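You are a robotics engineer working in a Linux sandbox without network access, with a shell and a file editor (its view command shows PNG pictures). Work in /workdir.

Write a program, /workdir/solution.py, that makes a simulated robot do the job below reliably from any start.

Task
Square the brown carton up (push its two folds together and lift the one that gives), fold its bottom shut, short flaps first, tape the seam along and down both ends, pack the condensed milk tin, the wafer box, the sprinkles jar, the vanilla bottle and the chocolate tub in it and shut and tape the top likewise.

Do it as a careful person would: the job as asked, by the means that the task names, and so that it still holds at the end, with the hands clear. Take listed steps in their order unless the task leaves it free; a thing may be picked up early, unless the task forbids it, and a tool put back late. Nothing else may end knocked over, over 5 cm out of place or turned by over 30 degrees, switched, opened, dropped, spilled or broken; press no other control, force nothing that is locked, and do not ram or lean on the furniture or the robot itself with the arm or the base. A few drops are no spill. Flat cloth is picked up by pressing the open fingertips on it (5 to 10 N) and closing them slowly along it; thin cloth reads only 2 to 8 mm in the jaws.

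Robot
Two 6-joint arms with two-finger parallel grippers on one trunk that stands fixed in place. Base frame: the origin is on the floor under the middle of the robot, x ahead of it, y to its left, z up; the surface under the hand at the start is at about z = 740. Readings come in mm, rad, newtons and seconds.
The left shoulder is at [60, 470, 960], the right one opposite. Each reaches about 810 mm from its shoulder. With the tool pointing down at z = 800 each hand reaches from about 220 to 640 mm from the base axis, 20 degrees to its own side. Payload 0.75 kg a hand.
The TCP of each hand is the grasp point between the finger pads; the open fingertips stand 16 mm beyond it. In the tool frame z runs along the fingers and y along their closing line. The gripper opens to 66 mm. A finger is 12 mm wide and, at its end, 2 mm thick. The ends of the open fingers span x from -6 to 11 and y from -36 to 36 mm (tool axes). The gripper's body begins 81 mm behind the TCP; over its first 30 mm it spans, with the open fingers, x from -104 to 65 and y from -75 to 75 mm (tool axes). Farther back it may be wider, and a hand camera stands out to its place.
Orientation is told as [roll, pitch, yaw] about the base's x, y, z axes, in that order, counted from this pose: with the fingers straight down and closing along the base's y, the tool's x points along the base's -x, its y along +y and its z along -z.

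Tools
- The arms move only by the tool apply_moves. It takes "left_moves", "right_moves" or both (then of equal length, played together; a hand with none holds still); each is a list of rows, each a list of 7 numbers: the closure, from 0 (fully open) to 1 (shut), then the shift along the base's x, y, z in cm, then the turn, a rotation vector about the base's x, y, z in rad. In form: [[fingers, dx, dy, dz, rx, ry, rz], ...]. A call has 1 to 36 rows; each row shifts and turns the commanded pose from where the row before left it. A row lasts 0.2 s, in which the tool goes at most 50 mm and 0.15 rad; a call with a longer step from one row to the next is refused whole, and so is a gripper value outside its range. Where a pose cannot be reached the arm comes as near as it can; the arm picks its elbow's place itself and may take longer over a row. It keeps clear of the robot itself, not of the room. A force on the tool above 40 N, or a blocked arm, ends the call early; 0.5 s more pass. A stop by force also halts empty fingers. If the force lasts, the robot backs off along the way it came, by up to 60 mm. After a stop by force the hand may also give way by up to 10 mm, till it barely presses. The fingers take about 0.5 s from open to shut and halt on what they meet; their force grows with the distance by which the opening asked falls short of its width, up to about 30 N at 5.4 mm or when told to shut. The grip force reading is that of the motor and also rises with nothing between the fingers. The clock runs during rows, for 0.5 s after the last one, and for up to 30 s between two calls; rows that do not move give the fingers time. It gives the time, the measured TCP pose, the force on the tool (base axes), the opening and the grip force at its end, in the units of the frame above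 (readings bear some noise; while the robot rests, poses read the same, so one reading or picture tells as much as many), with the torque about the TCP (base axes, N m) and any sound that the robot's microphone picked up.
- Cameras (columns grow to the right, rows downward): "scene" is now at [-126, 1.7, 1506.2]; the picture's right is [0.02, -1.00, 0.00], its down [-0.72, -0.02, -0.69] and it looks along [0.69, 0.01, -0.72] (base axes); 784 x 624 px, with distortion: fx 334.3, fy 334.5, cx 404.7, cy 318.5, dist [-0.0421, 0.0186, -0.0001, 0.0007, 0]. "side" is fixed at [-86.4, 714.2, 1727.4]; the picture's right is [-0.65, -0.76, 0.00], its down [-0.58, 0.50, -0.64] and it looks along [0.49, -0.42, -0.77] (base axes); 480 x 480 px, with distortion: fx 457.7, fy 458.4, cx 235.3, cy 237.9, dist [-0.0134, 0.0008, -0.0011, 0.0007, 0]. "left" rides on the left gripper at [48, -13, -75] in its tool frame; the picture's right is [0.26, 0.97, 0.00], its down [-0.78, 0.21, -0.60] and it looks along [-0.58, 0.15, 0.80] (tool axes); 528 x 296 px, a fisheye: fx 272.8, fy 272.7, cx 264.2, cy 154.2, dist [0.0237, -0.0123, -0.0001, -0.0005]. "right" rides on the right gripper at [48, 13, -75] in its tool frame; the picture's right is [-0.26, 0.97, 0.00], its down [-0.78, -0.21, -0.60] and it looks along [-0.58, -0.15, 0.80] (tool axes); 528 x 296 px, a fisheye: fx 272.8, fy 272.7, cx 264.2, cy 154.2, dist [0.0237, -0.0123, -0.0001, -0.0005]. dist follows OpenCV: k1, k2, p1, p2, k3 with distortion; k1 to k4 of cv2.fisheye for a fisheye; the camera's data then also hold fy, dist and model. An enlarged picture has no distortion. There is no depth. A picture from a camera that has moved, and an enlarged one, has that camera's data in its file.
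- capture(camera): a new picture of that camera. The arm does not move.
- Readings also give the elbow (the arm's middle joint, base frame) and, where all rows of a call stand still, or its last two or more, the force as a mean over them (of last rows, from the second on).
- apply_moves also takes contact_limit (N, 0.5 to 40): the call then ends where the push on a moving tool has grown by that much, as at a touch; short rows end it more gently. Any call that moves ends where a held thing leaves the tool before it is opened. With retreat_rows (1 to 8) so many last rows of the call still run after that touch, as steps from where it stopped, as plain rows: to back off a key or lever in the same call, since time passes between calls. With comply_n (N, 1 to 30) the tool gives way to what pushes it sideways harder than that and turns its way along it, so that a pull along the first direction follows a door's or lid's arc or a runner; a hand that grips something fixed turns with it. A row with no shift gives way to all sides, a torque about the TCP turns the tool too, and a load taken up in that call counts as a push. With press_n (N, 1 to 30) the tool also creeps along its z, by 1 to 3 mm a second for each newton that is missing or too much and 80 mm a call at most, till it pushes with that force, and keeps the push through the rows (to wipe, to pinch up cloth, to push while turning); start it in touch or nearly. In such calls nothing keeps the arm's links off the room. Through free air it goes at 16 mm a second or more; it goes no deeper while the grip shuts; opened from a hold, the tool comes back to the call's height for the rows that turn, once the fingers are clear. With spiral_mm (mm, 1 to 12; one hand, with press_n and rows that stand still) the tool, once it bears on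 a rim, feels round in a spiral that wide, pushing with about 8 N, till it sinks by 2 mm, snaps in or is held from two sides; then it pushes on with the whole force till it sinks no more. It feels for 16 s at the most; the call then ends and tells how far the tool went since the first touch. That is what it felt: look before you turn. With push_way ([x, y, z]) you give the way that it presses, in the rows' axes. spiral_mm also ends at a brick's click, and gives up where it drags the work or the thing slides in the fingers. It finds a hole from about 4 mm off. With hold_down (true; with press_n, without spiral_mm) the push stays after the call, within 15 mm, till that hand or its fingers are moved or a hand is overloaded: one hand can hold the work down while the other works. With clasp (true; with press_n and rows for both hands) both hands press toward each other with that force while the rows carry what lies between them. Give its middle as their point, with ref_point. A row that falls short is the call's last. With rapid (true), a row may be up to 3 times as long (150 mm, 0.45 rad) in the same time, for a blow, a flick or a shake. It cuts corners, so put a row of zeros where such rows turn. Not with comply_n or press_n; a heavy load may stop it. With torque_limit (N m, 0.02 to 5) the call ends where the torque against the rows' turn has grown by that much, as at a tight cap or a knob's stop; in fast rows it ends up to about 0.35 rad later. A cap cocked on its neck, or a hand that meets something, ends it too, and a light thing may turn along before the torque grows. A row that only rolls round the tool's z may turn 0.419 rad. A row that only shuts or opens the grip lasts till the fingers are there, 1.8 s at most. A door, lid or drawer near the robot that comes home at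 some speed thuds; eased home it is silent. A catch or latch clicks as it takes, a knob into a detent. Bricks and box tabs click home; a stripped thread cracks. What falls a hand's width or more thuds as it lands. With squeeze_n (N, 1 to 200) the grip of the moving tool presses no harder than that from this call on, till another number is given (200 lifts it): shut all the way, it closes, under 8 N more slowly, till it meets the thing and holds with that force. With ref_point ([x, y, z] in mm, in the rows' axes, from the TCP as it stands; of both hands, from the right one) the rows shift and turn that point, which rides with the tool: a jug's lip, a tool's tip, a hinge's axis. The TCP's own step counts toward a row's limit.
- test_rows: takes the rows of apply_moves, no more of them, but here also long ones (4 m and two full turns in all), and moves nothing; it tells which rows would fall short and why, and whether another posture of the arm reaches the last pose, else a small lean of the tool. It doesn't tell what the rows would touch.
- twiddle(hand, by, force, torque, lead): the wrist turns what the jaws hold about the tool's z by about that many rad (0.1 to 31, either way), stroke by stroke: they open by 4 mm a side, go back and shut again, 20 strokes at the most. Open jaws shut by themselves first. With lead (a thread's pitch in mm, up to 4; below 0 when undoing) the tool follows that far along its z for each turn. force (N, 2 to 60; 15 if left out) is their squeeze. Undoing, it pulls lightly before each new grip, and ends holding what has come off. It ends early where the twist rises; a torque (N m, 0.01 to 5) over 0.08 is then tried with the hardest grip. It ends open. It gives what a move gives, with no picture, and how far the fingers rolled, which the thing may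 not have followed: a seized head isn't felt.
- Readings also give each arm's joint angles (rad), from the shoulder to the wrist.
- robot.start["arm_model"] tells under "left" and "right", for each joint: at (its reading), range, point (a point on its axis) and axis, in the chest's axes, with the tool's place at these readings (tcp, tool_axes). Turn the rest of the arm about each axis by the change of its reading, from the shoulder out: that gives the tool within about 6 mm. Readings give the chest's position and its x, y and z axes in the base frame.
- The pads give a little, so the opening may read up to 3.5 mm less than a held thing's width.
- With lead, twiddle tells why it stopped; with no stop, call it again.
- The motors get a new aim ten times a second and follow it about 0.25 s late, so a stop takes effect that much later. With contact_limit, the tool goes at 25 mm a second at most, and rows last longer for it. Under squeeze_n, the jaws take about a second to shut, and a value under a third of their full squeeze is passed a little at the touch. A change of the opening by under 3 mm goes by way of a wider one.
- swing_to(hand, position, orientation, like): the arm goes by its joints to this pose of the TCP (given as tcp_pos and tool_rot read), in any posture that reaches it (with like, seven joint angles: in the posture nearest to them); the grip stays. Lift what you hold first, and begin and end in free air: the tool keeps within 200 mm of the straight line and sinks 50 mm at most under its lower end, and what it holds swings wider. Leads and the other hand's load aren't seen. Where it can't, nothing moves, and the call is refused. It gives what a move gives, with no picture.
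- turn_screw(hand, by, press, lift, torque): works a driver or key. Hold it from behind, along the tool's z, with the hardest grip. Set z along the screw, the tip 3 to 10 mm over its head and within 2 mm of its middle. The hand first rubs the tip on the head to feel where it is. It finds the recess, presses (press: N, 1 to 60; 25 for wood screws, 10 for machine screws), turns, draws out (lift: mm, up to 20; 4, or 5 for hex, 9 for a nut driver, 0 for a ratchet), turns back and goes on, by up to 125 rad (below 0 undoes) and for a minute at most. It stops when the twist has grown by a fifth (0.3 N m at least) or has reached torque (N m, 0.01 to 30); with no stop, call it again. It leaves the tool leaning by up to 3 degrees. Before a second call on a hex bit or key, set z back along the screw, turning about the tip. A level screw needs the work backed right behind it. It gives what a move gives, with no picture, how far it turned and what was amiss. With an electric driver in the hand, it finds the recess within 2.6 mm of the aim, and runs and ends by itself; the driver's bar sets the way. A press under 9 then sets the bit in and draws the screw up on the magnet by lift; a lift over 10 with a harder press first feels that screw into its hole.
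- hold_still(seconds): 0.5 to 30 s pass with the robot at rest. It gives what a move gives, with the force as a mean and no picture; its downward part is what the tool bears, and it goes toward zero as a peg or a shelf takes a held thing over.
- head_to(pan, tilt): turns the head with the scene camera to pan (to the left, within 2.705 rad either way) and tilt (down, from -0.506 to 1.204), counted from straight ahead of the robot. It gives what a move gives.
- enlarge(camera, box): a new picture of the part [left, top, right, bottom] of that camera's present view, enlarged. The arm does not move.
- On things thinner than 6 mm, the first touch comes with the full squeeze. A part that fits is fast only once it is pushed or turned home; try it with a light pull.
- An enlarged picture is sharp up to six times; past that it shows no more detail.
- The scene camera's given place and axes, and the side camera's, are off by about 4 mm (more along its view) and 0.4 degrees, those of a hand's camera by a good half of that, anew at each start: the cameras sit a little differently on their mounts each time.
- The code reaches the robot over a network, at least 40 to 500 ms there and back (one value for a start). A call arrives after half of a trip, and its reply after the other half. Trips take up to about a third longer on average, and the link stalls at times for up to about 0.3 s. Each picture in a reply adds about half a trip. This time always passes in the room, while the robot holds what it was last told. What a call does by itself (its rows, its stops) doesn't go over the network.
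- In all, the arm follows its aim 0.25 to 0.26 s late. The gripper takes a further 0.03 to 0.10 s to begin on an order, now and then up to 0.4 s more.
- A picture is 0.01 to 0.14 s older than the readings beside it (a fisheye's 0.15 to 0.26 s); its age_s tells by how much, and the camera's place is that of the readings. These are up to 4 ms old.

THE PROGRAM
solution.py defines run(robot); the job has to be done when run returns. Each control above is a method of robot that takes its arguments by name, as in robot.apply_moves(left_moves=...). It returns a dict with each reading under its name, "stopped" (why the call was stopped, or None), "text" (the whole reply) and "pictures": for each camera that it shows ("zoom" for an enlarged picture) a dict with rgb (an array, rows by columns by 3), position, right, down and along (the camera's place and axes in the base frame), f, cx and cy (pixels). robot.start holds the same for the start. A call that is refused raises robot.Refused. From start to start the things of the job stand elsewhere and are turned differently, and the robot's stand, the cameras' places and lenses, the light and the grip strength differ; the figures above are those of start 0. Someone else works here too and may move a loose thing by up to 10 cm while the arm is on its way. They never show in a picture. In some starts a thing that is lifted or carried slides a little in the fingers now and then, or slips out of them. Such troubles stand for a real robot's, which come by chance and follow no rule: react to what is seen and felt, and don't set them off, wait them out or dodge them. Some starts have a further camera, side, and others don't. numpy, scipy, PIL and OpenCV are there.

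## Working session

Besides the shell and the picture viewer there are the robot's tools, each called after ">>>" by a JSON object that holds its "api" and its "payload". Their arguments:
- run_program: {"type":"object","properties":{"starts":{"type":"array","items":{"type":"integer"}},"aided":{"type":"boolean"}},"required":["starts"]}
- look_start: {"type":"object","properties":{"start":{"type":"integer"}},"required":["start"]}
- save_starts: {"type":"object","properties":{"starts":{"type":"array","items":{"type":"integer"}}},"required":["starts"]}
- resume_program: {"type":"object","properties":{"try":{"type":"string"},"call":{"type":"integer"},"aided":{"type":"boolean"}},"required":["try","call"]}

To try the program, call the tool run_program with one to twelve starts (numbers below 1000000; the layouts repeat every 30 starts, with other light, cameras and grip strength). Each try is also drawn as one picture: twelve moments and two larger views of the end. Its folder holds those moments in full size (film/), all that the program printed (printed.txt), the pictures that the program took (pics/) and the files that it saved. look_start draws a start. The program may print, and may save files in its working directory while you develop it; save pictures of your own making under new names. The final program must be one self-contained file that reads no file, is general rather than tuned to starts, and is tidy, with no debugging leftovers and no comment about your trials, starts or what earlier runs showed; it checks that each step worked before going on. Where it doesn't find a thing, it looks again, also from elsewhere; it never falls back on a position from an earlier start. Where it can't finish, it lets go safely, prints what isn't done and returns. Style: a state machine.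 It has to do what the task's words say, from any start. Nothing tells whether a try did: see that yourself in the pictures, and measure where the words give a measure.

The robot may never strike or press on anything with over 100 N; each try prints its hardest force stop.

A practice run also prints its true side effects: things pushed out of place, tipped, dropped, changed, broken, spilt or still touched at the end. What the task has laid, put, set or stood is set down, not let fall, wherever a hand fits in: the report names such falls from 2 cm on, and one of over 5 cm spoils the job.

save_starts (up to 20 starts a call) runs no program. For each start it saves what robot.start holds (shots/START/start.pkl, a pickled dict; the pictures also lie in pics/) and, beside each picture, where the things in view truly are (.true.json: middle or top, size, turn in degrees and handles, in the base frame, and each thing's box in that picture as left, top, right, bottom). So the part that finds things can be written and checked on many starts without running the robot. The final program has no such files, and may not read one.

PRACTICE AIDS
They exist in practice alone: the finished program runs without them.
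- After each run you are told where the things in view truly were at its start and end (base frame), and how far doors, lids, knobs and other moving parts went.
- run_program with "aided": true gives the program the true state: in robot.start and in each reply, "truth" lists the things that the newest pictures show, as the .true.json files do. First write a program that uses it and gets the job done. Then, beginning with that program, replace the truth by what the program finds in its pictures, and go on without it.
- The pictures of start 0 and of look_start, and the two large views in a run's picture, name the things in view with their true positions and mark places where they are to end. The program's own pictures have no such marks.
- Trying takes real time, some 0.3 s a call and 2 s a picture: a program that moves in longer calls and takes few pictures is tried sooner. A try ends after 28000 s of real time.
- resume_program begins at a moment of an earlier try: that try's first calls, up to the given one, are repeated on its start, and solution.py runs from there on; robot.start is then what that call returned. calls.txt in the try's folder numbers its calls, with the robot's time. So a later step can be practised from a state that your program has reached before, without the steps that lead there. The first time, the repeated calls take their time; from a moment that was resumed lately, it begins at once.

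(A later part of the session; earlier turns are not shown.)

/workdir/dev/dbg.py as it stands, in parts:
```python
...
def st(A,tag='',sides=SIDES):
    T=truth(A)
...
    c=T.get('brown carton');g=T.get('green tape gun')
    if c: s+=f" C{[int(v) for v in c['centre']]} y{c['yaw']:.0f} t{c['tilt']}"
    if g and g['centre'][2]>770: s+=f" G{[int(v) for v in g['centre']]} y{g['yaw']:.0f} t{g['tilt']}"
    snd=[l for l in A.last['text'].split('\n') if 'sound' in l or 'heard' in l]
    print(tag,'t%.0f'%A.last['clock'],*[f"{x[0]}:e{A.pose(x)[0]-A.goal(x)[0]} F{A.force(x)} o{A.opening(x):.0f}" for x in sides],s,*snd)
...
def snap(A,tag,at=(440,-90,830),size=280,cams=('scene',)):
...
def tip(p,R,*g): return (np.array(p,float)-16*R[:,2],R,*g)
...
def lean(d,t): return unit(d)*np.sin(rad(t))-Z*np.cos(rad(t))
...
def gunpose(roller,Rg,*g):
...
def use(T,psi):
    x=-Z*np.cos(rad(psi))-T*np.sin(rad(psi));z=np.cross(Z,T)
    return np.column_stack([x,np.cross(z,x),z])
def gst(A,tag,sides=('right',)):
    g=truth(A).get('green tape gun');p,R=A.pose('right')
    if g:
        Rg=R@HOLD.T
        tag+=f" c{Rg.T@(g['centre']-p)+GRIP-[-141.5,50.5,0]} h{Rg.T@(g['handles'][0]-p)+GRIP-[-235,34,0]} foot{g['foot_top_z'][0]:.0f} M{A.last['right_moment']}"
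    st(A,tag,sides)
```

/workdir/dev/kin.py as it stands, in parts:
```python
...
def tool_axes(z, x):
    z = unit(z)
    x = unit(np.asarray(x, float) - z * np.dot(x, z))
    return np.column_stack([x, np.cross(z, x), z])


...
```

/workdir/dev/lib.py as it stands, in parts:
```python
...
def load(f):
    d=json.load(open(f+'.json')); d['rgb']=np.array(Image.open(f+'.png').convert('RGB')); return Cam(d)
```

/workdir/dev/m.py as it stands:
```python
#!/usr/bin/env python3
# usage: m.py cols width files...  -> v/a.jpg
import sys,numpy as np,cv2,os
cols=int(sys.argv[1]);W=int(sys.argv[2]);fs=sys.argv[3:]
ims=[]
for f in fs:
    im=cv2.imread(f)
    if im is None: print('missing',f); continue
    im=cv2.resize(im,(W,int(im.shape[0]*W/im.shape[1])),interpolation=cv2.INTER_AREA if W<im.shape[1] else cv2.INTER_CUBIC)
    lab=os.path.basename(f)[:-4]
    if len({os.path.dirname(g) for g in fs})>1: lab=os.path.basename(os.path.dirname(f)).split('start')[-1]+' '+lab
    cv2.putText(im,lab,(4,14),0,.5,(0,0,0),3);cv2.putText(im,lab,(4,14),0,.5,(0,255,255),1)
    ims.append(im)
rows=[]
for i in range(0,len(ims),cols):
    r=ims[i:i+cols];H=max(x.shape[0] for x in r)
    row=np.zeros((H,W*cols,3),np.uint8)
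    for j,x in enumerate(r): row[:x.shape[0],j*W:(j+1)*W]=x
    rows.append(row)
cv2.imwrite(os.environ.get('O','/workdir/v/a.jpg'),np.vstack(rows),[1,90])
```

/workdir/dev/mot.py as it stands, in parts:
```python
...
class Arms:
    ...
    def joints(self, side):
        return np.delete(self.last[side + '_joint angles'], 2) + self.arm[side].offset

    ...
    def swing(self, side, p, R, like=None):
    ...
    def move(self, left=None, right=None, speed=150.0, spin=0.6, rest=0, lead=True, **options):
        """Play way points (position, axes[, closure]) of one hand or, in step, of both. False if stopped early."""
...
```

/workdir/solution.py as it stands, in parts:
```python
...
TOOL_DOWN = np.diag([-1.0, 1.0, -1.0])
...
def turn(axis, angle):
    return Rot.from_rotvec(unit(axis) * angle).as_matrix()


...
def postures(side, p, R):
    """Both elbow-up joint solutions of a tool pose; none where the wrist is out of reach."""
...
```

```bash
cd /workdir; cat dev/mot.py dev/dbg.py; cat dev/mk dev/last
```

```text
SIDES = ('left', 'right')
GIVE = np.array([0.0, 3.0, 1.7, 10.0, 6.0, 14.0]) * 1e-3
DRAG = np.array([3.0, 7.5, 7.0, 4.0, 5.0, 4.5]) * 1e-3
DRAG_BY_LOAD = np.array([0.0, 1.75, 0.7, 0.0, 0.0, 0.0]) * 1e-3


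class Trouble(Exception):
    """A step cannot be done as planned."""


def rotvec(R):
    return Rot.from_matrix(R).as_rotvec()


def blend(a, b, t):
    return a[0] + (b[0] - a[0]) * t, Rot.from_rotvec(rotvec(b[1] @ a[1].T) * t).as_matrix() @ a[1]


def margin(q):
    return min((q - LOW).min(), (HIGH - q).min(), q[2] - CRANK - 0.1)


def posture(side, p, R, near=None):
    fits = [q for q in postures(side, np.asarray(p, float), R) if margin(q) > 0]
    if not fits:
        return None
    return fits[0] if near is None else min(fits, key=lambda q: np.abs(q - near).sum())


def joint_lines(side, q):
    m = MIRROR[side]
    p, R, wrist, elbow = forward(side, q)
    pitch = turn(Z, q[0] * m[0]) @ Y
    fore = unit(wrist - elbow)
    axes = np.array([Z, pitch, pitch, fore, turn(fore, q[3] * m[3]) @ pitch, R[:, 2]]) * m[:, None]
    return axes, np.array([SHOULDER[side], SHOULDER[side], elbow, wrist, wrist, wrist]), p, R


def torques(side, q, loads=()):
    """Joint torques (N m) from the arm's weight and from loads (tool point, force)."""
    axes, points, p, R = joint_lines(side, q)
    shoulder, elbow, wrist = points[1:4]
    weights = [(wrist + R @ [-10, 0, 90], -8.8 * Z), ((wrist + elbow) / 2, -8.8 * Z), (0.3 * shoulder + 0.7 * elbow, -7.8 * Z)]
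    tau = np.zeros(6)
    for (at, f), n in zip(weights + [(p + R @ a, f) for a, f in loads], [6, 3, 2] + [6] * len(loads)):
        tau[:n] += (np.cross(at - points[:n], f) * axes[:n]).sum(1) / 1000
    return tau


class Arm:
    """What is known of one arm: its calibration, its goal and the command that leads there."""

    def __init__(self, side):
        self.side = side
        self.offset = np.zeros(6)
        self.trim = np.zeros(6)
        self.way = np.zeros(6)
        self.loads = []
        self.grip = 0.0
        self.goal = self.q = self.command = None

    def steer(self, p, R, lead=True):
        q = posture(self.side, p, R, self.q)
        if q is None:
            raise Trouble(f'the {self.side} hand cannot reach {np.round(p)}')
        if lead:
            self.way = np.clip(self.way + (q - self.q) / 0.004, -1, 1)
        tau = torques(self.side, q, self.loads)
        lag = GIVE * tau - self.way * (DRAG + DRAG_BY_LOAD * np.abs(tau))
        self.goal, self.q = (np.array(p, float), R), q
        return forward(self.side, q - self.offset - lag + self.trim)[:2]


class Arms:
    """Both arms, moved through true tool poses."""

    def __init__(self, robot):
        self.robot = robot
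        self.last = robot.start
        self.arm = {s: Arm(s) for s in SIDES}
        for s in SIDES:
            self.adopt(s)

    def reading(self, side):
        return np.array(self.last[side + '_tcp_pos'], float), rpy_to_axes(self.last[side + '_tool_rot'])

    def joints(self, side):
        return np.delete(self.last[side + '_joint angles'], 2) + self.arm[side].offset

    def pose(self, side):
        return forward(side, self.joints(side))[:2]

    def goal(self, side):
        return self.arm[side].goal

    def force(self, side):
        return np.array(self.last[side + '_contact_force'], float)

    def opening(self, side):
        return self.last[side + '_opening']

    def adopt(self, side):
        arm = self.arm[side]
        arm.command, arm.goal, arm.q = self.reading(side), self.pose(side), self.joints(side)
        arm.trim = np.zeros(6)

    def swing(self, side, p, R, like=None):
        arm = self.arm[side]
        arm.trim = np.zeros(6)
        q = posture(side, p, R, like)
        if q is None:
            raise Trouble(f'the {side} hand cannot reach {np.round(p)}')
        arm.way, arm.q = np.sign(q - arm.q), q
        command = arm.steer(p, R)
        self.last = self.robot.swing_to(hand=side, position=command[0].tolist(), orientation=axes_to_rpy(command[1]).tolist(),
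                                        like=np.insert(q - arm.offset, 2, 0).tolist())
        arm.command = command

    def move(self, left=None, right=None, speed=150.0, spin=0.6, rest=0, lead=True, **options):
        """Play way points (position, axes[, closure]) of one hand or, in step, of both. False if stopped early."""
        paths = {s: w if isinstance(w, list) else [w] for s, w in zip(SIDES, (left, right)) if w is not None}
        steps = [{s: (*self.arm[s].command, self.arm[s].grip) for s in paths}]
        for i in range(max(map(len, paths.values()))):
            legs, n = {}, 1
            for s, path in paths.items():
                a, w = self.goal(s), path[min(i, len(path) - 1)]
                b = a[0] if w[0] is None else np.asarray(w[0], float), a[1] if w[1] is None else w[1]
                legs[s] = a, b, w[2] if len(w) > 2 else steps[-1][s][2]
                n = max(n, np.linalg.norm(b[0] - a[0]) / (0.2 * speed), np.linalg.norm(rotvec(b[1] @ a[1].T)) / (0.2 * spin))
            n = int(np.ceil(n))
            for k in range(1, n + 1):
                old = steps[-1]
                new = {s: (*self.arm[s].steer(*blend(a, b, k / n), lead), g) for s, (a, b, g) in legs.items()}
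                parts = int(np.ceil(max(max(np.linalg.norm(new[s][0] - old[s][0]) / 49, np.linalg.norm(rotvec(new[s][1] @ old[s][1].T)) / 0.148, 1) for s in new)))
                steps += [{s: (*blend(old[s], new[s], (j + 1) / parts), new[s][2]) for s in new} for j in range(parts)]
        steps += [steps[-1]] * rest
        for first in range(0, len(steps) - 1, 36):
            part = steps[first:first + 37]
            rows = {s + '_moves': [[float(b[s][2]), *((b[s][0] - a[s][0]) / 10).tolist(), *rotvec(b[s][1] @ a[s][1].T).tolist()]
                                   for a, b in zip(part, part[1:])] for s in paths}
            self.last = self.robot.apply_moves(**rows, **options)
            for s in paths:
                self.arm[s].command, self.arm[s].grip = part[-1][s][:2], part[-1][s][2]
            if self.last['stopped']:
                print('STOP', self.last['stopped'])
                for s in paths if 'was asked' in self.last['stopped'] else SIDES:
                    self.adopt(s)
                return False
        return True

    def settle(self, *sides, within=1.5, tries=3):
        """Trim the commands until free hands stand at their goals."""
        for _ in range(tries):
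            off = [s for s in sides if np.linalg.norm(self.pose(s)[0] - self.goal(s)[0]) > within]
            if not off:
                return
            for s in off:
                self.arm[s].trim += np.clip(0.85 * (self.arm[s].q - self.joints(s)), -0.03, 0.03)
            self.move(**{s: (None, None) for s in off}, rest=1)


import json,pickle,time
from PIL import Image
np.set_printoptions(precision=1,suppress=True,linewidth=200)
OFF0={'left':np.radians([1.05,-0.1,0.09,-2.21,-2.22,-0.23]),'right':np.radians([0.72,0.24,-0.35,-2.54,-1.2,0.09])}
rad=np.radians
TR={}
def truth(A):
    T={t['name'].replace('brown carton ',''):t for t in A.last.get('truth',[])}
    TR.update(T)
    return T
def st(A,tag='',sides=SIDES):
    T=truth(A)
    s=' '.join(''.join(w[0] for w in n.split()).replace('bb','Bb').replace('bt','Bt')+'=%d'%t['now'] for n,t in sorted(T.items()) if 'now' in t and ('flap' in n and abs(t['now'])>1 or 'wall' in n))
    c=T.get('brown carton');g=T.get('green tape gun')
    if c: s+=f" C{[int(v) for v in c['centre']]} y{c['yaw']:.0f} t{c['tilt']}"
    if g and g['centre'][2]>770: s+=f" G{[int(v) for v in g['centre']]} y{g['yaw']:.0f} t{g['tilt']}"
    snd=[l for l in A.last['text'].split('\n') if 'sound' in l or 'heard' in l]
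    print(tag,'t%.0f'%A.last['clock'],*[f"{x[0]}:e{A.pose(x)[0]-A.goal(x)[0]} F{A.force(x)} o{A.opening(x):.0f}" for x in sides],s,*snd)
NS=[0]
def snap(A,tag,at=(440,-90,830),size=280,cams=('scene',)):
    for cam in cams:
        if cam in SIDES:
            r=A.robot.enlarge(camera=cam,box=[124,0,404,250])
        else:
            c=CAM0.get(cam) or CAM0.setdefault(cam,Cam(A.robot.capture(camera=cam)['pictures'][cam]))
            u=c.project(np.array(at,float));h=size*c.f[0]/np.linalg.norm(c.pos-at);H,W=c.rgb.shape[:2]
            r=A.robot.enlarge(camera=cam,box=[int(max(0,u[0]-h)),int(max(0,u[1]-h*.8)),int(min(W,u[0]+h)),int(min(H,u[1]+h*.8))])
        Image.fromarray(r['pictures']['zoom']['rgb']).save(f'a{NS[0]:02d}_{tag}.jpg',quality=92);NS[0]+=1
CAM0={}
def begin(robot):
    A=Arms(robot)
    for s in SIDES:
        A.arm[s].offset=OFF0[s];A.adopt(s)
        A.arm[s].grip=1.0 if robot.start[s+'_grasp_force']>5 else 1-A.opening(s)/66
    for c in('scene','side'):
        if c in robot.start.get('pictures',{}): CAM0[c]=Cam(robot.start['pictures'][c])
    return A
def tip(p,R,*g): return (np.array(p,float)-16*R[:,2],R,*g)
def frame(A):
    truth(A);c=TR['brown carton'];a=rad(c['yaw']);U=np.array([np.cos(a),np.sin(a),0])
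    return np.array([*c['centre'][:2],740.]),U,np.cross(Z,U)
def lean(d,t): return unit(d)*np.sin(rad(t))-Z*np.cos(rad(t))
def run(robot):
    try: exp(begin(robot))
    except Exception:
        import traceback;print(traceback.format_exc()[-600:])
    print(' '*2500)
def at(p,R,off,*g): return (np.array(p,float)-R@np.array(off,float),R,*g)
def low(p,R,g=0):
    s=-np.sign(R[2,1]);return at(p,R,[0,s*(33*(1-g)+1),16],g)
GRIP=np.array([-190.,34,-3]);HOLD=turn(Y,rad(-37))@TOOL_DOWN
def gun_frame(A):
    truth(A);g=TR['green tape gun'];R=turn(Z,rad(g['yaw']))
    return np.array(g['centre'])-R@[-141.5,50.5,0],R
def gunpose(roller,Rg,*g):
    return (np.array(roller,float)+Rg@GRIP,Rg@HOLD,*g)
def use(T,psi):
    x=-Z*np.cos(rad(psi))-T*np.sin(rad(psi));z=np.cross(Z,T)
    return np.column_stack([x,np.cross(z,x),z])
def gst(A,tag,sides=('right',)):
    g=truth(A).get('green tape gun');p,R=A.pose('right')
    if g:
        Rg=R@HOLD.T
        tag+=f" c{Rg.T@(g['centre']-p)+GRIP-[-141.5,50.5,0]} h{Rg.T@(g['handles'][0]-p)+GRIP-[-235,34,0]} foot{g['foot_top_z'][0]:.0f} M{A.last['right_moment']}"
    st(A,tag,sides)
#!/bin/bash
cd /workdir/dev; cat kin.py arm.py mot.py dbg.py "$@" > ../solution.py
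#!/bin/bash
# print + montage of last run
d=$(ls -d /workdir/runs/* | tail -1); echo $d; grep -v '^ *$' $d/printed.txt | cut -c1-260 | sed 's/\[ */[/g; s/  */ /g'
ls $d/a*.jpg >/dev/null 2>&1 && /workdir/dev/m.py ${1:-4} ${2:-390} $d/a*.jpg; date
```

```bash
cd /workdir; cat dev/e4.py dev/e5.py; cat runs/012_start0/printed.txt | head -80; cat runs/012_start0/calls.txt | head -40
```

```text
def exp(A):
    O,U,V=frame(A)
    P=lambda u,v,z:O+u*U+v*V+z*Z
    d=unit(V+.6*U)
    RL=tool_axes(lean(d,38),np.cross(d,Z))
    RR=tool_axes(lean(-U,15),-V)
    A.swing('right',*tip(P(215,-20,130),RR))
    A.swing('left',*low(P(72,-142,150),RL)[:2])
    A.move(left=low(P(72,-142,25),RL),right=tip(P(215,-20,25),RR,1));st(A,'above')
    A.move(left=low(P(72,-142,6),RL),right=tip(P(215,-20,6),RR),speed=30,rest=1);st(A,'press')
    snap(A,'press',P(70,-100,10),90,('scene','left'))
    for v,z in((-134,6),(-129,6),(-126,10),(-123,18),(-115,32),(-100,50),(-80,60)):
        A.move(left=low(P(72,v,z),RL),speed=20);st(A,f'v{v}')
        if v in(-129,-115,-80):snap(A,f'v{v}',P(70,-100,10),90,('scene','left'))
        if np.linalg.norm(A.force('left'))>25:break
    A.move(left=low(P(72,-130,20),RL),speed=50);st(A,f'back')
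    A.last=A.robot.hold_still(seconds=3);st(A,'wait',[])
def exp(A):
    Rg=turn(Z,rad(7));G=np.array([445,-399,769.])-Rg@[-141.5,50.5,0]
    A.swing('right',*gunpose(G+120*Z,Rg))
    A.move(right=gunpose(G+25*Z,Rg,.2));A.settle('right')
    A.move(right=gunpose(G,Rg),speed=40);gst(A,'down')
    A.move(right=(None,None,1),rest=3);gst(A,'grip')
    A.arm['right'].loads=[(HOLD.T@([-125,45,0]-GRIP),-3.7*Z)]
    A.move(right=gunpose(G+120*Z,Rg),speed=60);gst(A,f'lift')
    A.move(right=gunpose(G+[0,150,250],Rg))
    A.move(right=gunpose([560,-150,850],use(-X,30)));gst(A,'use');print(A.joints('right'))
    A.move(right=gunpose([560,-150,780],use(-X,30)));gst(A,'near')
    snap(A,'use',(500,-150,830),150,('scene','right'))
    for z in(770,765,760,755):
        A.move(right=gunpose([560,-150,z],use(-X,30)));gst(A,f'z{z}')
    snap(A,'touch',(540,-150,760),100,('scene','side'))
    for x in(550,530,500,470):
        A.move(right=gunpose([x,-150,756],use(-X,30)),speed=30);gst(A,f'x{x}')
    snap(A,'pulled',(520,-150,760),100,('scene','side'))
    print(A.last['text'][-300:])
down c[  2.7  -5.7 -49.8] h[  2.   -3.1 -49.5] foot740 M[0.02, 0.19, 0.0] t8 r:e[-3.1  4.  49.7] F[0.1 0.6 2.7] o53  C[493, -44, 742] y-94 t0
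grip c[  2.7  -5.1 -49.1] h[  2.1  -3.1 -48.9] foot740 M[0.03, -0.15, 0.03] t10 r:e[-3.   3.8 49. ] F[-0.9 -0.4  1.9] o0  C[493, -44, 742] y-94 t0
lift c[  6.6  -4.  -84.2] h[  6.   -1.9 -85.5] foot740 M[-0.05, -0.16, -0.01] t12 r:e[ -5.7   2.7 -35. ] F[-0.1  2.2 -4.3] o0  C[493, -44, 742] y-94 t0
use c[  24.1 -103.7   75. ] h[  84.5 -170.2  108. ] foot740 M[-0.14, -0.08, -0.08] t17 r:e[   5.8 -167.1 -169.3] F[-4.7 -0.2  1.5] o0 bw=178 C[493, -44, 742] y-94 t0
[0.  0.4 2.  1.3 0.8 0.5]
near c[-38.6 -68.7  79. ] h[  19.8 -134.5  110.9] foot734 M[-0.12, 0.1, 0.03] t18 r:e[  -1.1 -171.6 -169.3] F[-1.5  0.5  9.9] o0 bw=178 C[493, -44, 742] y-94 t0 G[445, -401, 772] y6 t9
z770 c[-42.6 -69.4  79.8] h[  12.5 -133.4  111. ] foot731 M[-0.26, 0.26, -0.02] t19 r:e[   1.8 -171.1 -158.8] F[-7.  -1.1 21.5] o0 bw=178 rw=2 C[493, -44, 742] y-94 t0 G[445, -400, 774] y5 t10
z765 c[-43.7 -69.1  79.9] h[   8.3 -132.8  110.5] foot730 M[-0.55, 0.41, -0.2] t20 r:e[   2.8 -170.1 -153.3] F[-10.7  -0.1  28.2] o0 bw=178 rw=2 C[493, -44, 742] y-94 t0 G[446, -399, 775] y5 t10
z760 c[-45.  -68.5  79.5] h[   7.7 -132.2  110.7] foot731 M[-0.83, 0.55, -0.32] t21 r:e[   4.3 -171.1 -149.3] F[-13.6  -1.2  34.9] o0 bw=178 rw=2 C[493, -44, 742] y-94 t0 G[447, -399, 775] y4 t10
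STOP stopped in row 1 (right hand): the force on the tool passed its limit at 40 N (the readings are from after the stop); the commanded pose is now the measured one
z755 c[-40.2 -75.3  80.9] h[  14.7 -140.1  111.8] foot736 M[0.01, 0.02, 0.05] t22 r:e[0. 0. 0.] F[1.8 1.2 1. ] o0 bw=178 rw=2 C[493, -44, 742] y-94 t0 G[448, -400, 771] y4 t5
x550 t31 r:e[ 2.2  3.6 12.8] F[ 0.8 -0.1 -3.5] o0 bw=178 lw=2 C[493, -44, 742] y-94 t0
x530 t33 r:e[1.3 2.  8.8] F[ 5.5  1.3 -2.4] o0 bw=178 lw=2 C[493, -44, 742] y-94 t0
x500 c[107.2 -97.8 256.3] h[ 152.8 -159.9  280.1] foot740 M[0.07, 0.04, 0.15] t34 r:e[1.6 2.3 8.2] F[ 5.   0.9 -1.6] o0 bw=178 lw=2 C[493, -44, 742] y-94 t0
x470 c[122.2 -72.8 256.2] h[ 167.4 -134.8  279.6] foot740 M[0.07, 0.04, 0.12] t36 r:e[0.9 1.5 8.5] F[ 5.5  2.4 -2.2] o0 bw=178 lw=2 C[493, -44, 742] y-94 t0
0.0, 2.159, 1.745, 0.599, 0.375]
right_elbow: [148.9, -420.0, 1247.9]
right joints allow a turn about the tool's z of: [2.618, -3.316]
chest position: [0.0, -0.2, 960.0]
chest axes: [[1.0, 0.0, 0.0], [0.0, 1.0, 0.0], [0.0, 0.0, 1.0]]
head pan, tilt: [0.021, 0.81]
stops so far: 1, the hardest at 40 N
                                                                                                                                                                                                                                                                                                                                                                                                                                                                                                                                                                                                                                                                                                                                                                                                                                                                                                                                                                                                                                                                                                                                                                                                                                                                                                                         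                                                                                                                                                                                                                                                                                                                                                                                                                                                                                                                                                                                                                                                                                                                                                                                                                                                                                                                                                                                                                                                                                                                                                                                                                                                                           
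1 2.6 s swing_to
2 3.7 s apply_moves
3 4.8 s apply_moves
4 5.9 s apply_moves
5 7.0 s apply_moves
6 8.4 s apply_moves
7 10.1 s apply_moves
8 11.5 s apply_moves
9 12.5 s apply_moves
10 16.6 s apply_moves
11 17.8 s apply_moves
12 18.0 s enlarge
13 18.2 s enlarge
14 19.2 s apply_moves
15 20.0 s apply_moves
16 20.9 s apply_moves
17 22.0 s apply_moves
18 22.2 s enlarge
19 22.4 s enlarge
20 30.4 s apply_moves
21 31.3 s apply_moves
22 32.7 s apply_moves
23 34.4 s apply_moves
24 36.0 s apply_moves
25 36.2 s enlarge
26 36.4 s enlarge
```

View /workdir/start0/pics/000_scene.png

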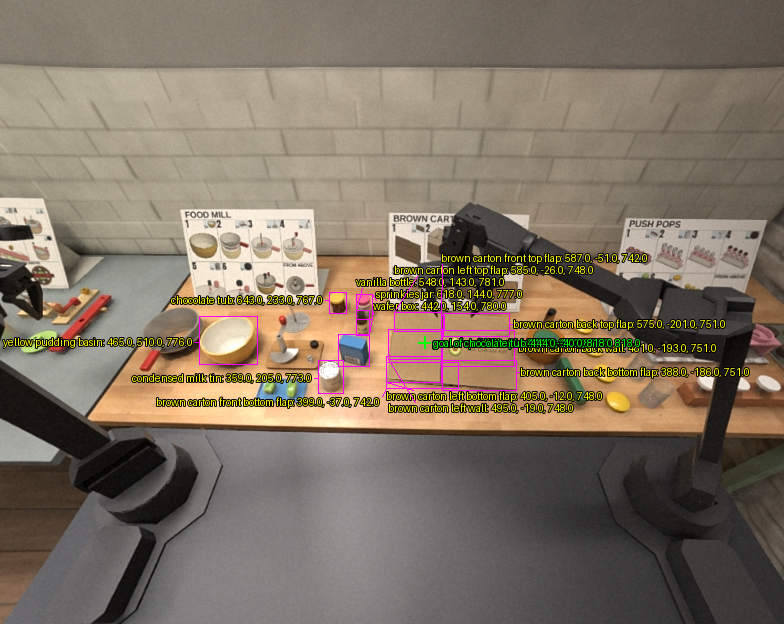

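```bash
cd /workdir; ls; ls runs; ls runs/011_start0; cat shots/0/pics/*scene.true.json 2>/dev/null | python3 -c "
import json,sys
d=json.load(sys.stdin)
for t in (d if isinstance(d,list) else d.get('things',d)):
    if 'carton' in t['name'] or 'gun' in t['name'] or 'tape' in t['name']: print(json.dumps(t))
"; ls shots/0 shots/0/pics
```

```text
dev
pics
runs
shots
solution.py
start0
v
003_start0
004_start0
005_start0
006_start0
006_start1
007_start0
008_start0
009_start0
010_start0
011_start0
012_start0
a00_lift.jpg
a01_lift.jpg
a02_rolled.jpg
a03_use.jpg
a04_use.jpg
a05_use.jpg
calls.txt
film
film.png
pics
printed.txt
solution.py
{"name": "brown carton", "centre": [493.0, -44.0, 742.0], "size": [200.0, 111.0, 4.0], "yaw": -94.0, "tilt": 0, "foot_top_z": [740.0, 743.0]}
{"name": "brown carton inside", "top": [444.0, -40.0, 818.0], "size": [188.0, 138.0], "yaw": -94.0}
{"name": "brown carton left bottom flap", "centre": [405.0, -12.0, 748.0], "handles": [[374.0, -33.0, 749.0]], "moves": "turns", "axis": [-0.08, -1.0, 0.03], "pivot": [443.0, -15.0, 748.0], "now": 0.0, "shut_open": [90.0, 0.0], "box": [386, 356, 441, 382]}
{"name": "brown carton front bottom flap", "centre": [399.0, -37.0, 742.0], "handles": [[372.0, -2.0, 742.0]], "moves": "turns", "axis": [0.08, 1.0, 0.0], "pivot": [438.0, -40.0, 742.0], "now": 0.0, "shut_open": [90.0, 0.0], "box": [386, 362, 458, 388]}
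{"name": "brown carton back bottom flap", "centre": [388.0, -186.0, 751.0], "handles": [[356.0, -216.0, 751.0]], "moves": "turns", "axis": [-0.08, -1.0, 0.0], "pivot": [426.0, -189.0, 751.0], "now": 0.0, "shut_open": [90.0, 0.0], "box": [442, 360, 516, 390]}
{"name": "brown carton left wall", "centre": [495.0, -19.0, 748.0], "moves": "turns", "axis": [-1.0, 0.08, 0.0], "pivot": [489.0, -94.0, 749.0], "now": 2.0, "shut_open": [90.0, 0.0], "box": [388, 329, 442, 359]}
{"name": "brown carton back wall", "centre": [481.0, -193.0, 751.0], "moves": "turns", "axis": [-1.0, 0.08, 0.0], "pivot": [473.0, -293.0, 749.0], "now": 178.0, "shut_open": [90.0, 0.0], "box": [441, 330, 514, 366]}
{"name": "brown carton left top flap", "centre": [585.0, -26.0, 748.0], "handles": [[614.0, -28.0, 748.0]], "moves": "turns", "axis": [0.08, 1.0, -0.03], "pivot": [547.0, -23.0, 748.0], "now": 0.0, "shut_open": [90.0, 0.0], "box": [394, 312, 441, 331]}
{"name": "brown carton front top flap", "centre": [587.0, -51.0, 742.0], "handles": [[616.0, -54.0, 742.0]], "moves": "turns", "axis": [-0.08, -1.0, 0.0], "pivot": [548.0, -48.0, 742.0], "now": 0.0, "shut_open": [90.0, 0.0], "box": [441, 315, 444, 330]}
{"name": "brown carton back top flap", "centre": [575.0, -201.0, 751.0], "handles": [[605.0, -203.0, 751.0]], "moves": "turns", "axis": [0.08, 1.0, 0.0], "pivot": [537.0, -198.0, 751.0], "now": 0.0, "shut_open": [90.0, 0.0], "box": [443, 313, 509, 336]}
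shots/0:
pics
start.pkl

shots/0/pics:
000_left.json
000_left.png
000_left.true.json
000_right.json
000_right.png
000_right.true.json
000_scene.json
000_scene.png
000_scene.true.json
000_side.json
000_side.png
000_side.true.json
```

```bash
cd /workdir; ls v pics runs/003_start0 runs/003_start0/pics runs/004_start0/pics runs/005_start0/pics | head -120; ls dev
```

```text
pics:

runs/003_start0:
calls.txt
film
film.png
pics
printed.txt
solution.py
z_card.png
z_card1.png
z_card2.png
z_card3.png
z_card4.png
z_carton.png
z_goods.png
z_gun.png

runs/003_start0/pics:
000_left.json
000_left.png
000_right.json
000_right.png
000_scene.json
000_scene.png
000_side.json
000_side.png
002_scene.json
002_scene.png
003_zoom.json
003_zoom.png
004_zoom.json
004_zoom.png
005_zoom.json
005_zoom.png
006_zoom.json
006_zoom.png
007_zoom.json
007_zoom.png
008_zoom.json
008_zoom.png
009_zoom.json
009_zoom.png
010_zoom.json
010_zoom.png

runs/004_start0/pics:
000_left.json
000_left.png
000_right.json
000_right.png
000_scene.json
000_scene.png
000_side.json
000_side.png
023_right.json
023_right.png
024_zoom.json
024_zoom.png
025_zoom.json
025_zoom.png
028_right.json
028_right.png
029_zoom.json
029_zoom.png
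030_zoom.json
030_zoom.png
033_right.json
033_right.png
034_zoom.json
034_zoom.png
035_zoom.json
035_zoom.png

runs/005_start0/pics:
000_left.json
000_left.png
000_right.json
000_right.png
000_scene.json
000_scene.png
000_side.json
000_side.png
004_zoom.json
004_zoom.png
005_zoom.json
005_zoom.png
006_zoom.json
006_zoom.png
007_zoom.json
007_zoom.png
008_zoom.json
008_zoom.png
009_zoom.json
009_zoom.png
010_zoom.json
010_zoom.png
011_zoom.json
011_zoom.png
015_right.json
015_right.png
016_zoom.json
016_zoom.png
019_right.json
019_right.png
020_zoom.json
020_zoom.png
024_right.json
024_right.png
025_zoom.json
025_zoom.png
028_right.json
028_right.png
029_zoom.json
029_zoom.png
033_right.json
033_right.png
034_zoom.json
034_zoom.png
037_right.json
arm.py
c1.pkl
c1.py
c2.pkl
c2.py
dbg.py
e1.py
e2.py
e3.py
e4.py
e5.py
f1.py
f2.py
kin.py
last
lib.py
m.py
mk
mont.py
mot.py
plot.py
rect.py
reg.py
top.py
```

```bash
cd /workdir; dev/m.py 2 784 runs/003_start0/z_card.png runs/003_start0/z_gun.png
```

```text
(no output)
```

View /workdir/v/a.jpg

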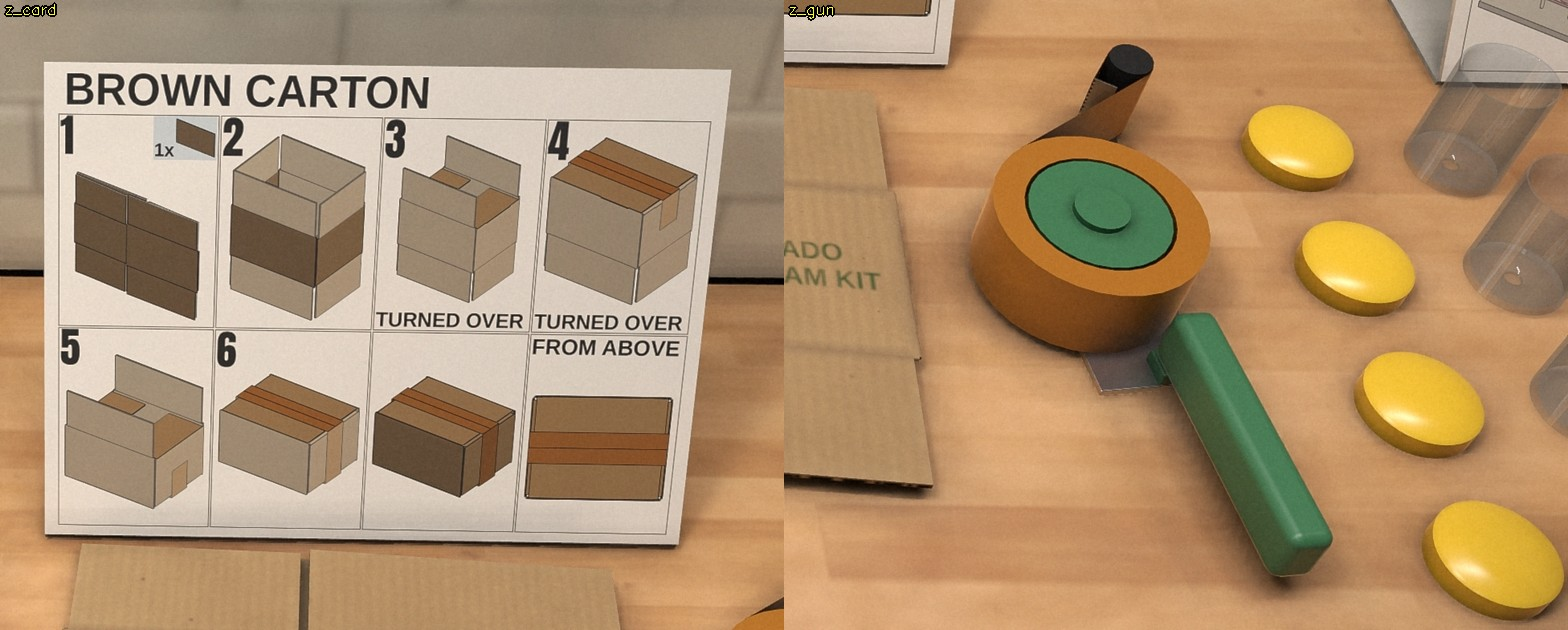

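```bash
cd /workdir/dev; cat lib.py; cat > /tmp/t.py <<'E'
import sys; sys.path.insert(0,'/workdir/dev')
from lib import *
rad=np.radians
GRIP=np.array([-190.,34,-3]);HOLD=turn(Y,rad(-37))@TOOL_DOWN
Rg=turn(Z,rad(7));G=np.array([445,-399,769.])-Rg@[-141.5,50.5,0]
for h in (120,90,75,50,25,0):
    p=G+h*Z+Rg@GRIP
    print(h,p.round(),[np.degrees(q).round() for q in postures('right',p,Rg@HOLD)])
E
python3 /tmp/t.py; cat ../runs/011_start0/solution.py | sed -n '/^def exp/,$p'; cat ../runs/011_start0/calls.txt | tr '\n' ';'
```

```text
import os
for _f in ['kin','arm','mot','reg']:
    exec(open(f'/workdir/dev/{_f}.py').read())
import pickle,json,glob,sys
from PIL import Image
np.set_printoptions(precision=2,suppress=True,linewidth=200)
def load(f):
    d=json.load(open(f+'.json')); d['rgb']=np.array(Image.open(f+'.png').convert('RGB')); return Cam(d)
120 [ 399. -421.  886.] [array([  9.,  -8., 145., -10.,   6.,  12.]), array([   9.,   -8.,  145.,  170.,   -6., -168.])]
90 [ 399. -421.  856.] [array([   9.,   -2.,  147., -152.,    2.,  154.]), array([  9.,  -2., 147.,  28.,  -2., -26.])]
75 [ 399. -421.  841.] [array([   9.,    2.,  148., -170.,    6.,  171.]), array([  9.,   2., 148.,  10.,  -6.,  -9.])]
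50 [ 399. -421.  816.] [array([   9.,    8.,  148., -175.,   13.,  177.]), array([  9.,   8., 148.,   5., -13.,  -3.])]
25 [ 399. -421.  791.] [array([   9.,   14.,  148., -177.,   19.,  178.]), array([  9.,  14., 148.,   3., -19.,  -2.])]
0 [ 399. -421.  766.] [array([   9.,   21.,  148., -177.,   25.,  179.]), array([  9.,  21., 148.,   3., -25.,  -1.])]
def exp(A):
    Rg=turn(Z,rad(7));G=np.array([445,-399,769.])-Rg@[-141.5,50.5,0]
    A.swing('right',*gunpose(G+120*Z,Rg))
    A.move(right=gunpose(G+25*Z,Rg,.2));A.settle('right')
    A.move(right=gunpose(G,Rg),speed=40);gst(A,'down')
    A.move(right=(None,None,1),rest=3);gst(A,'grip');print(A.last['right_grasp_force'])
    for z in(15,40,120):
        A.move(right=gunpose(G+z*Z,Rg),speed=40);gst(A,f'lift{z}')
    snap(A,'lift',(450,-400,880),220,('scene','right'))
    A.last=A.robot.hold_still(seconds=3);gst(A,'wait')
    A.move(right=gunpose(G+[0,150,280],Rg));gst(A,'high')
    p=A.goal('right')[0]
    R1=turn(X,np.pi/2)@TOOL_DOWN
    A.move(right=(p+[40,120,30],R1));gst(A,'rolled');print(A.joints('right'))
    snap(A,'rolled',(480,-150,1000),220,('scene',))
    A.move(right=gunpose([540,-200,880],use(-X,30)));gst(A,'use');print(A.joints('right'))
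    snap(A,'use',(480,-200,950),220,('scene','side','right'))
1 1.9 s swing_to;2 3.4 s apply_moves;3 4.5 s apply_moves;4 5.5 s apply_moves;5 6.6 s apply_moves;6 8.0 s apply_moves;7 9.7 s apply_moves;8 10.8 s apply_moves;9 12.2 s apply_moves;10 14.9 s apply_moves;11 15.0 s enlarge;12 15.3 s enlarge;13 19.0 s hold_still;14 21.3 s apply_moves;15 24.8 s apply_moves;16 24.9 s enlarge;17 27.5 s apply_moves;18 27.6 s enlarge;19 27.9 s enlarge;20 28.1 s enlarge;
```

```bash
cd /workdir/dev; cat > e6.py <<'E'
def exp(A):
    A.arm['right'].loads=[(HOLD.T@([-125,45,0]-GRIP),-3.7*Z)]
    A.last=A.robot.hold_still(seconds=.5)
    gst(A,'start');print(np.degrees(A.joints('right')))
    RL=tool_axes(lean(-Y,30),-X)
    A.swing('left',*tip([500,0,850],RL))
    A.move(left=tip([500,0,770],RL,1));A.move(left=tip([500,0,742],RL,1),speed=30);st(A,'hold',['left'])
    A.swing('right',*gunpose([570,-150,860],use(-X,20)),like=A.joints('right'));gst(A,'use');print(np.degrees(A.joints('right')))
    A.move(right=gunpose([570,-150,790],use(-X,20)));gst(A,'near')
    snap(A,'use',(540,-150,820),130,('scene','side'))
    for z in(775,770,765,760):
        A.move(right=gunpose([570,-150,z],use(-X,20)));gst(A,f'z{z}')
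    snap(A,'touch',(540,-150,760),100,('side',))
    for x in(560,540,510,470,430):
        A.move(right=gunpose([x,-150,761],use(-X,20)),speed=30);gst(A,f'x{x}')
    snap(A,'pulled',(500,-150,760),100,('scene','side'))
    A.move(right=gunpose([420,-150,800],use(-X,20)),speed=30);gst(A,f'up')
    snap(A,'up',(500,-150,760),100,('side',))
E
./mk e6.py
```

```text
(no output)
```

>>> {"api": "resume_program", "payload": {"try": "011_start0", "call": 17, "aided": true}}

```text
start 0: the program ran to its end; ended at 53 s after 24 calls; force stops 0; side effects: kit box left is still touched; kit gun is still touched; picture: runs/013_start0/film.png
truly, at the start (base frame, mm): brown carton middle [493.0, -44.0, 742.0], turned -94.0 degrees; condensed milk tin middle [359.0, 205.0, 773.0], turned -3.0 degrees; brown carton inside top [444.0, -40.0, 818.0], turned -94.0 degrees; wafer box middle [442.0, 154.0, 780.0], turned 74.0 degrees; sprinkles jar middle [618.0, 144.0, 777.0], turned -4.0 degrees; vanilla bottle middle [548.0, 143.0, 781.0], turned 172.0 degrees; chocolate tub middle [643.0, 233.0, 767.0], turned 63.0 degrees; brown carton left bottom flap middle [405.0, -12.0, 748.0], turned to 0.0 degrees (shut 90.0, open 0.0); brown carton front bottom flap middle [399.0, -37.0, 742.0], turned to 0.0 degrees (shut 90.0, open 0.0); brown carton back bottom flap middle [388.0, -186.0, 751.0], turned to 0.0 degrees (shut 90.0, open 0.0); brown carton left wall middle [495.0, -19.0, 748.0], turned to 2.0 degrees (shut 90.0, open 0.0); brown carton back wall middle [481.0, -193.0, 751.0], turned to 178.0 degrees (shut 90.0, open 0.0); brown carton left top flap middle [585.0, -26.0, 748.0], turned to 0.0 degrees (shut 90.0, open 0.0); brown carton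 front top flap middle [587.0, -51.0, 742.0], turned to 0.0 degrees (shut 90.0, open 0.0); brown carton back top flap middle [575.0, -201.0, 751.0], turned to 0.0 degrees (shut 90.0, open 0.0); yellow pudding basin middle [465.0, 510.0, 776.0], turned -90.0 degrees
truly, at the end (base frame, mm): brown carton middle [498.0, -50.0, 742.0], turned -96.0 degrees; condensed milk tin middle [359.0, 205.0, 773.0], turned -3.0 degrees; brown carton inside top [449.0, -45.0, 818.0], turned -96.0 degrees; wafer box middle [442.0, 154.0, 780.0], turned 74.0 degrees; sprinkles jar middle [618.0, 144.0, 777.0], turned -4.0 degrees; vanilla bottle middle [548.0, 143.0, 781.0], turned 172.0 degrees; chocolate tub middle [643.0, 233.0, 767.0], turned 63.0 degrees; brown carton left wall middle [501.0, -25.0, 748.0], turned to 2.0 degrees (shut 90.0, open 0.0); green tape gun middle [416.0, -146.0, 940.0], turned 2.0 degrees; brown carton left bottom flap middle [411.0, -16.0, 748.0], turned to 0.0 degrees (shut 90.0, open 0.0); brown carton left top flap middle [590.0, -34.0, 748.0], turned to 0.0 degrees (shut 90.0, open 0.0); brown carton front bottom flap middle [405.0, -41.0, 742.0], turned to 0.1 degrees (shut 90.0, open 0.0); brown carton front top flap middle [591.0, -59.0, 742.0], turned to 0.1 degrees (shut 90.0, open 0.0); brown carton back wall middle [484.0, -199.0, 751.0], turned to 178.0 degrees (shut 90.0, open 0.0); brown carton back bottom flap middle [390.0, -190.0, 751.0], turned to 0.0 degrees (shut 90.0, open 0.0); brown carton back top flap middle [577.0, -208.0, 751.0], turned to 0.5 degrees (shut 90.0, open 0.0)
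truly, parts that move: brown carton left bottom flap turns from 90 (shut) to 0 (open) degrees: 0 at the start, 0 to 0 on the way, 0 at the end; brown carton front bottom flap turns from 90 (shut) to 0 (open) degrees: 0 at the start, 0 to 0.1 on the way, 0.1 at the end; brown carton back bottom flap turns from 90 (shut) to 0 (open) degrees: 0 at the start, 0 to 0 on the way, 0 at the end; brown carton left wall turns from 90 (shut) to 0 (open) degrees: 2 at the start, 2 to 2 on the way, 2 at the end; brown carton back wall turns from 90 (shut) to 0 (open) degrees: 178 at the start, 178 to 178 on the way, 178 at the end; brown carton left top flap turns from 90 (shut) to 0 (open) degrees: 0 at the start, 0 to 0 on the way, 0 at the end; brown carton front top flap turns from 90 (shut) to 0 (open) degrees: 0 at the start, 0 to 0.1 on the way, 0.1 at the end; brown carton back top flap turns from 90 (shut) to 0 (open) degrees: 0 at the start, 0 to 0.5 on the way, 0.5 at the end
```

```bash
cd /workdir; dev/last 3 520
```

```text
/workdir/runs/013_start0
start c[6.5 -5.4 -4.7] h[7.2 -5.8 -2.1] foot870 M[-0.23, 0.18, -0.15] t29 r:e[-0.2 0. 0.2] F[-5.5 -0.5 -2.9] o22 bw=178 lw=2 C[493, -44, 742] y-94 t0 G[504, -155, 1023] y60 t122
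[10.9 22.2 99.2 94.6 81.1 29.2]
hold t34 l:e[1.5 -4.4 7.9] F[-7.4 6.1 6.9] o0 bw=178 lw=2 C[497, -49, 742] y-95 t0 G[505, -155, 1023] y60 t122
use c[5.9 -5.6 -2. ] h[6.8 -5.3 -0.1] foot833 M[0.07, 0.27, 0.14] t36 r:e[0.7 0.9 -3.5] F[-6.7 -2.8 -4.4] o22 bw=178 lw=2 C[497, -49, 742] y-95 t0 G[566, -147, 999] y5 t91
[20.5 22.9 77.2 55. 55.9 78.2]
near c[6.4 -5.9 -3.3] h[6.7 -4.9 -0.2] foot761 M[0.01, 0.28, 0.17] t37 r:e[-0.9 0.8 -4.7] F[1.5 -0.9 -0.8] o22 bw=178 lw=2 C[498, -49, 742] y-95 t0 G[564, -146, 927] y5 t91
z775 c[5.5 -6.1 -3.9] h[5.5 -5.4 -1.4] foot749 M[-0.12, 0.18, 0.15] t39 r:e[0.3 0.4 -2.7] F[0.7 -0.7 1.1] o22 bw=178 lw=2 G[565, -146, 915] y4 t91
z770 c[5. -5.5 -4. ] h[5.4 -5.4 -1.1] foot749 M[-0.12, 0.18, 0.12] t40 r:e[0.6 0.9 1.4] F[0.6 0. 2.9] o22 bw=178 lw=2 G[566, -145, 915] y5 t91
z765 c[4.7 -5.2 -3.8] h[4.6 -5.2 -1.6] foot748 M[-0.2, 0.09, 0.13] t41 r:e[1. 1.7 5.8] F[1.4 0.4 6.2] o22 bw=178 lw=2 G[567, -144, 915] y6 t92
z760 c[4.9 -4.6 -2.2] h[5.6 -4.6 -0.5] foot748 M[-0.21, 0.1, 0.15] t42 r:e[0.2 3.1 10.6] F[0.4 -0.5 7.1] o22 bw=178 lw=2 G[567, -144, 915] y5 t92
x560 c[4.4 -4.8 -2.1] h[4.8 -5. -1.1] foot749 M[0.05, -0.05, 0.17] t43 r:e[2.1 1.3 9.1] F[7.8 2. 0.2] o22 bw=178 lw=2 C[498, -49, 742] y-95 t0 G[559, -146, 915] y3 t91
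x540 c[5. -5.4 -2.6] h[5.2 -5.1 -1.3] foot749 M[-0.05, -0.12, 0.16] t44 r:e[2.2 1. 9.6] F[6.9 2. 0.4] o22 bw=178 lw=2 C[498, -50, 742] y-95 t0 G[539, -146, 915] y3 t91
x510 c[5.3 -5.6 -2.2] h[5.1 -5.6 -1.4] foot749 M[-0.04, -0.15, 0.18] t46 r:e[1. 1.1 9.8] F[6.9 2.3 0.6] o22 bw=178 lw=2 C[498, -50, 742] y-95 t0 G[508, -146, 915] y3 t91
x470 c[5.2 -6.4 -2.7] h[4.9 -6.3 -0.9] foot749 M[-0.01, -0.18, 0.18] t48 r:e[2.7 0.6 10. ] F[6.2 2.6 1.4] o22 bw=178 lw=2 C[498, -50, 742] y-95 t0 G[469, -146, 915] y4 t91
x430 c[4.9 -5.1 -2. ] h[5.6 -5.4 -0.9] foot749 M[-0.08, -0.2, 0.2] t50 r:e[1.7 1.5 9.2] F[5.9 1.9 1.6] o22 bw=178 lw=2 C[498, -50, 742] y-95 t0 G[429, -146, 915] y3 t91
up c[6.2 -4.9 -1.9] h[5.8 -5.1 0.1] foot775 M[0.02, 0.11, -0.16] t53 r:e[-0.1 2.1 -2.5] F[2.1 0.7 -7.5] o22 bw=178 lw=2 C[498, -50, 742] y-96 t0 G[416, -146, 940] y2 t90
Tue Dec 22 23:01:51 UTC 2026
```

View /workdir/v/a.jpg

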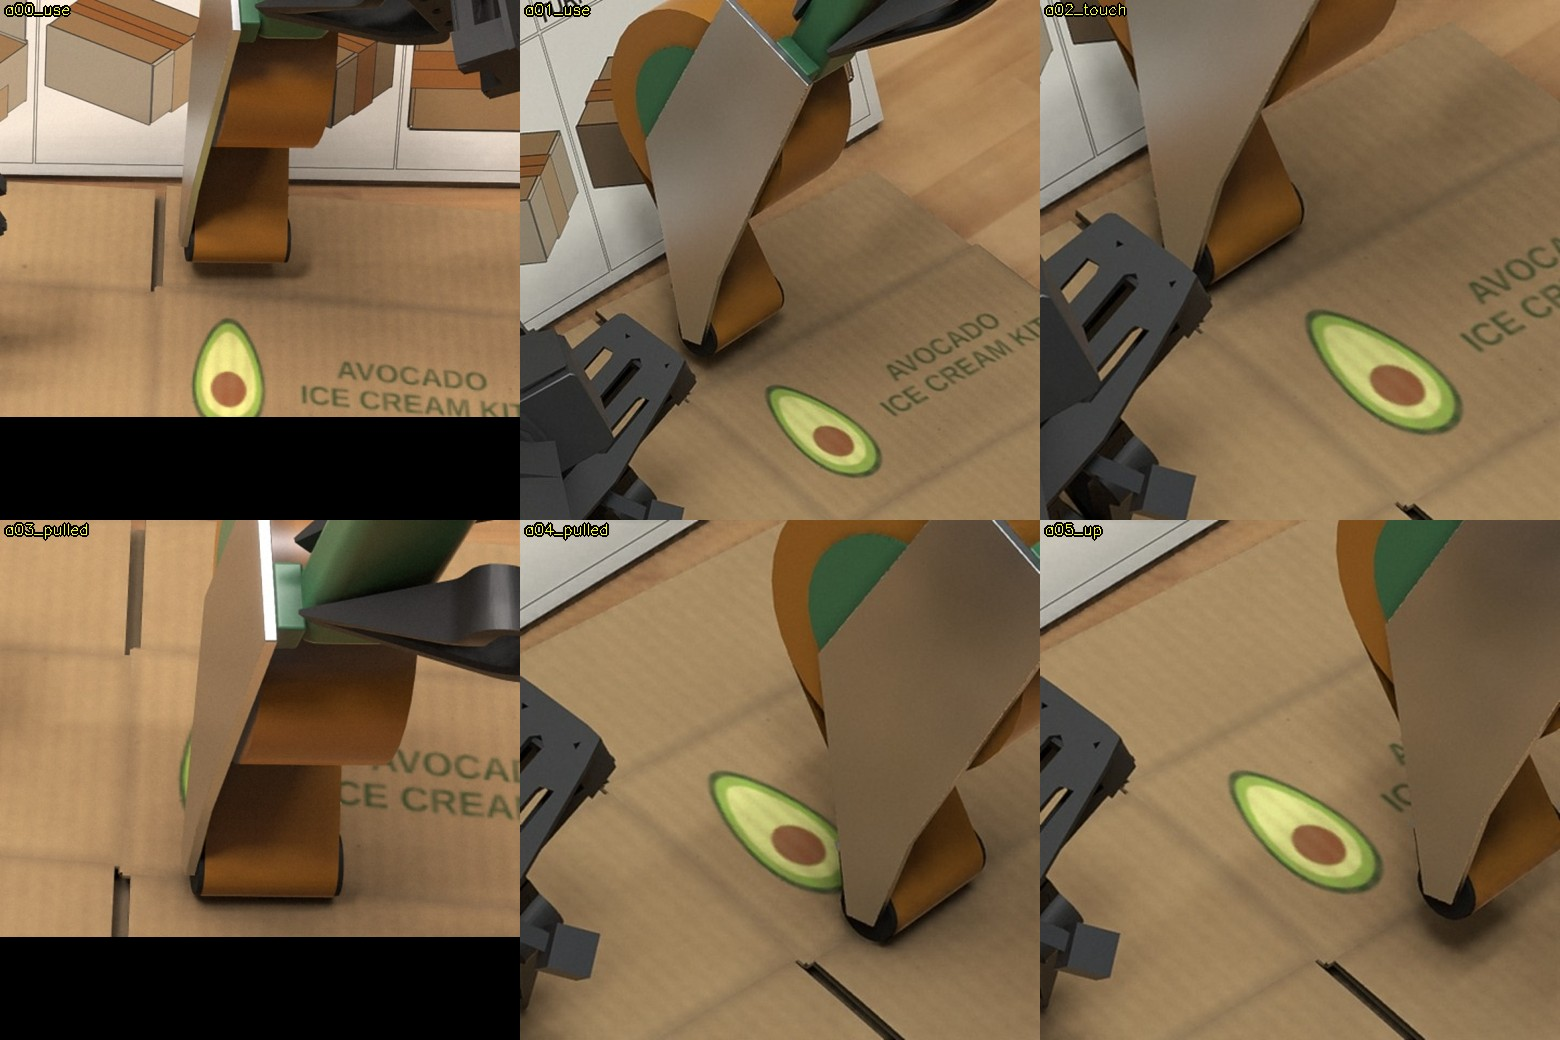

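```bash
cd /workdir/dev; sed -i 's/^GRIP=np.array(\[-190.,34,-3\])/GRIP=np.array([-195.5,39.5,0])/' dbg.py; cat > e6.py <<'E'
def exp(A):
    A.arm['right'].loads=[(HOLD.T@([-125,45,0]-GRIP),-3.7*Z)]
    A.swing('right',*gunpose([540,-100,860],use(-X,20)),like=A.joints('right'))
    for k,(x,y,z,psi) in enumerate([(530,-22,752,20),(540,-110,745,55),(520,-190,742,0),(340,-100,735,40)]):
        Rg=use(-X,psi)
        A.move(right=[gunpose([x,y,810],Rg),gunpose([x,y,780],Rg)]);gst(A,'near')
        A.move(right=gunpose([x,y,z],Rg),speed=20,rest=5);gst(A,f'press')
        A.move(right=gunpose([x-60,y,z],Rg),speed=20);gst(A,f'pull')
        A.move(right=gunpose([x-70,y,800],Rg),speed=40);gst(A,f'up')
        snap(A,f'up{k}',(x-40,y,770),90,('side',))
    print(A.last['text'][:200])
E
./mk e6.py; sed -i 's/    if c: s+=/    if c and SHOW[0]: s+=/; s/^TR={}/TR={};SHOW=[1]/' dbg.py
```

```text
(no output)
```

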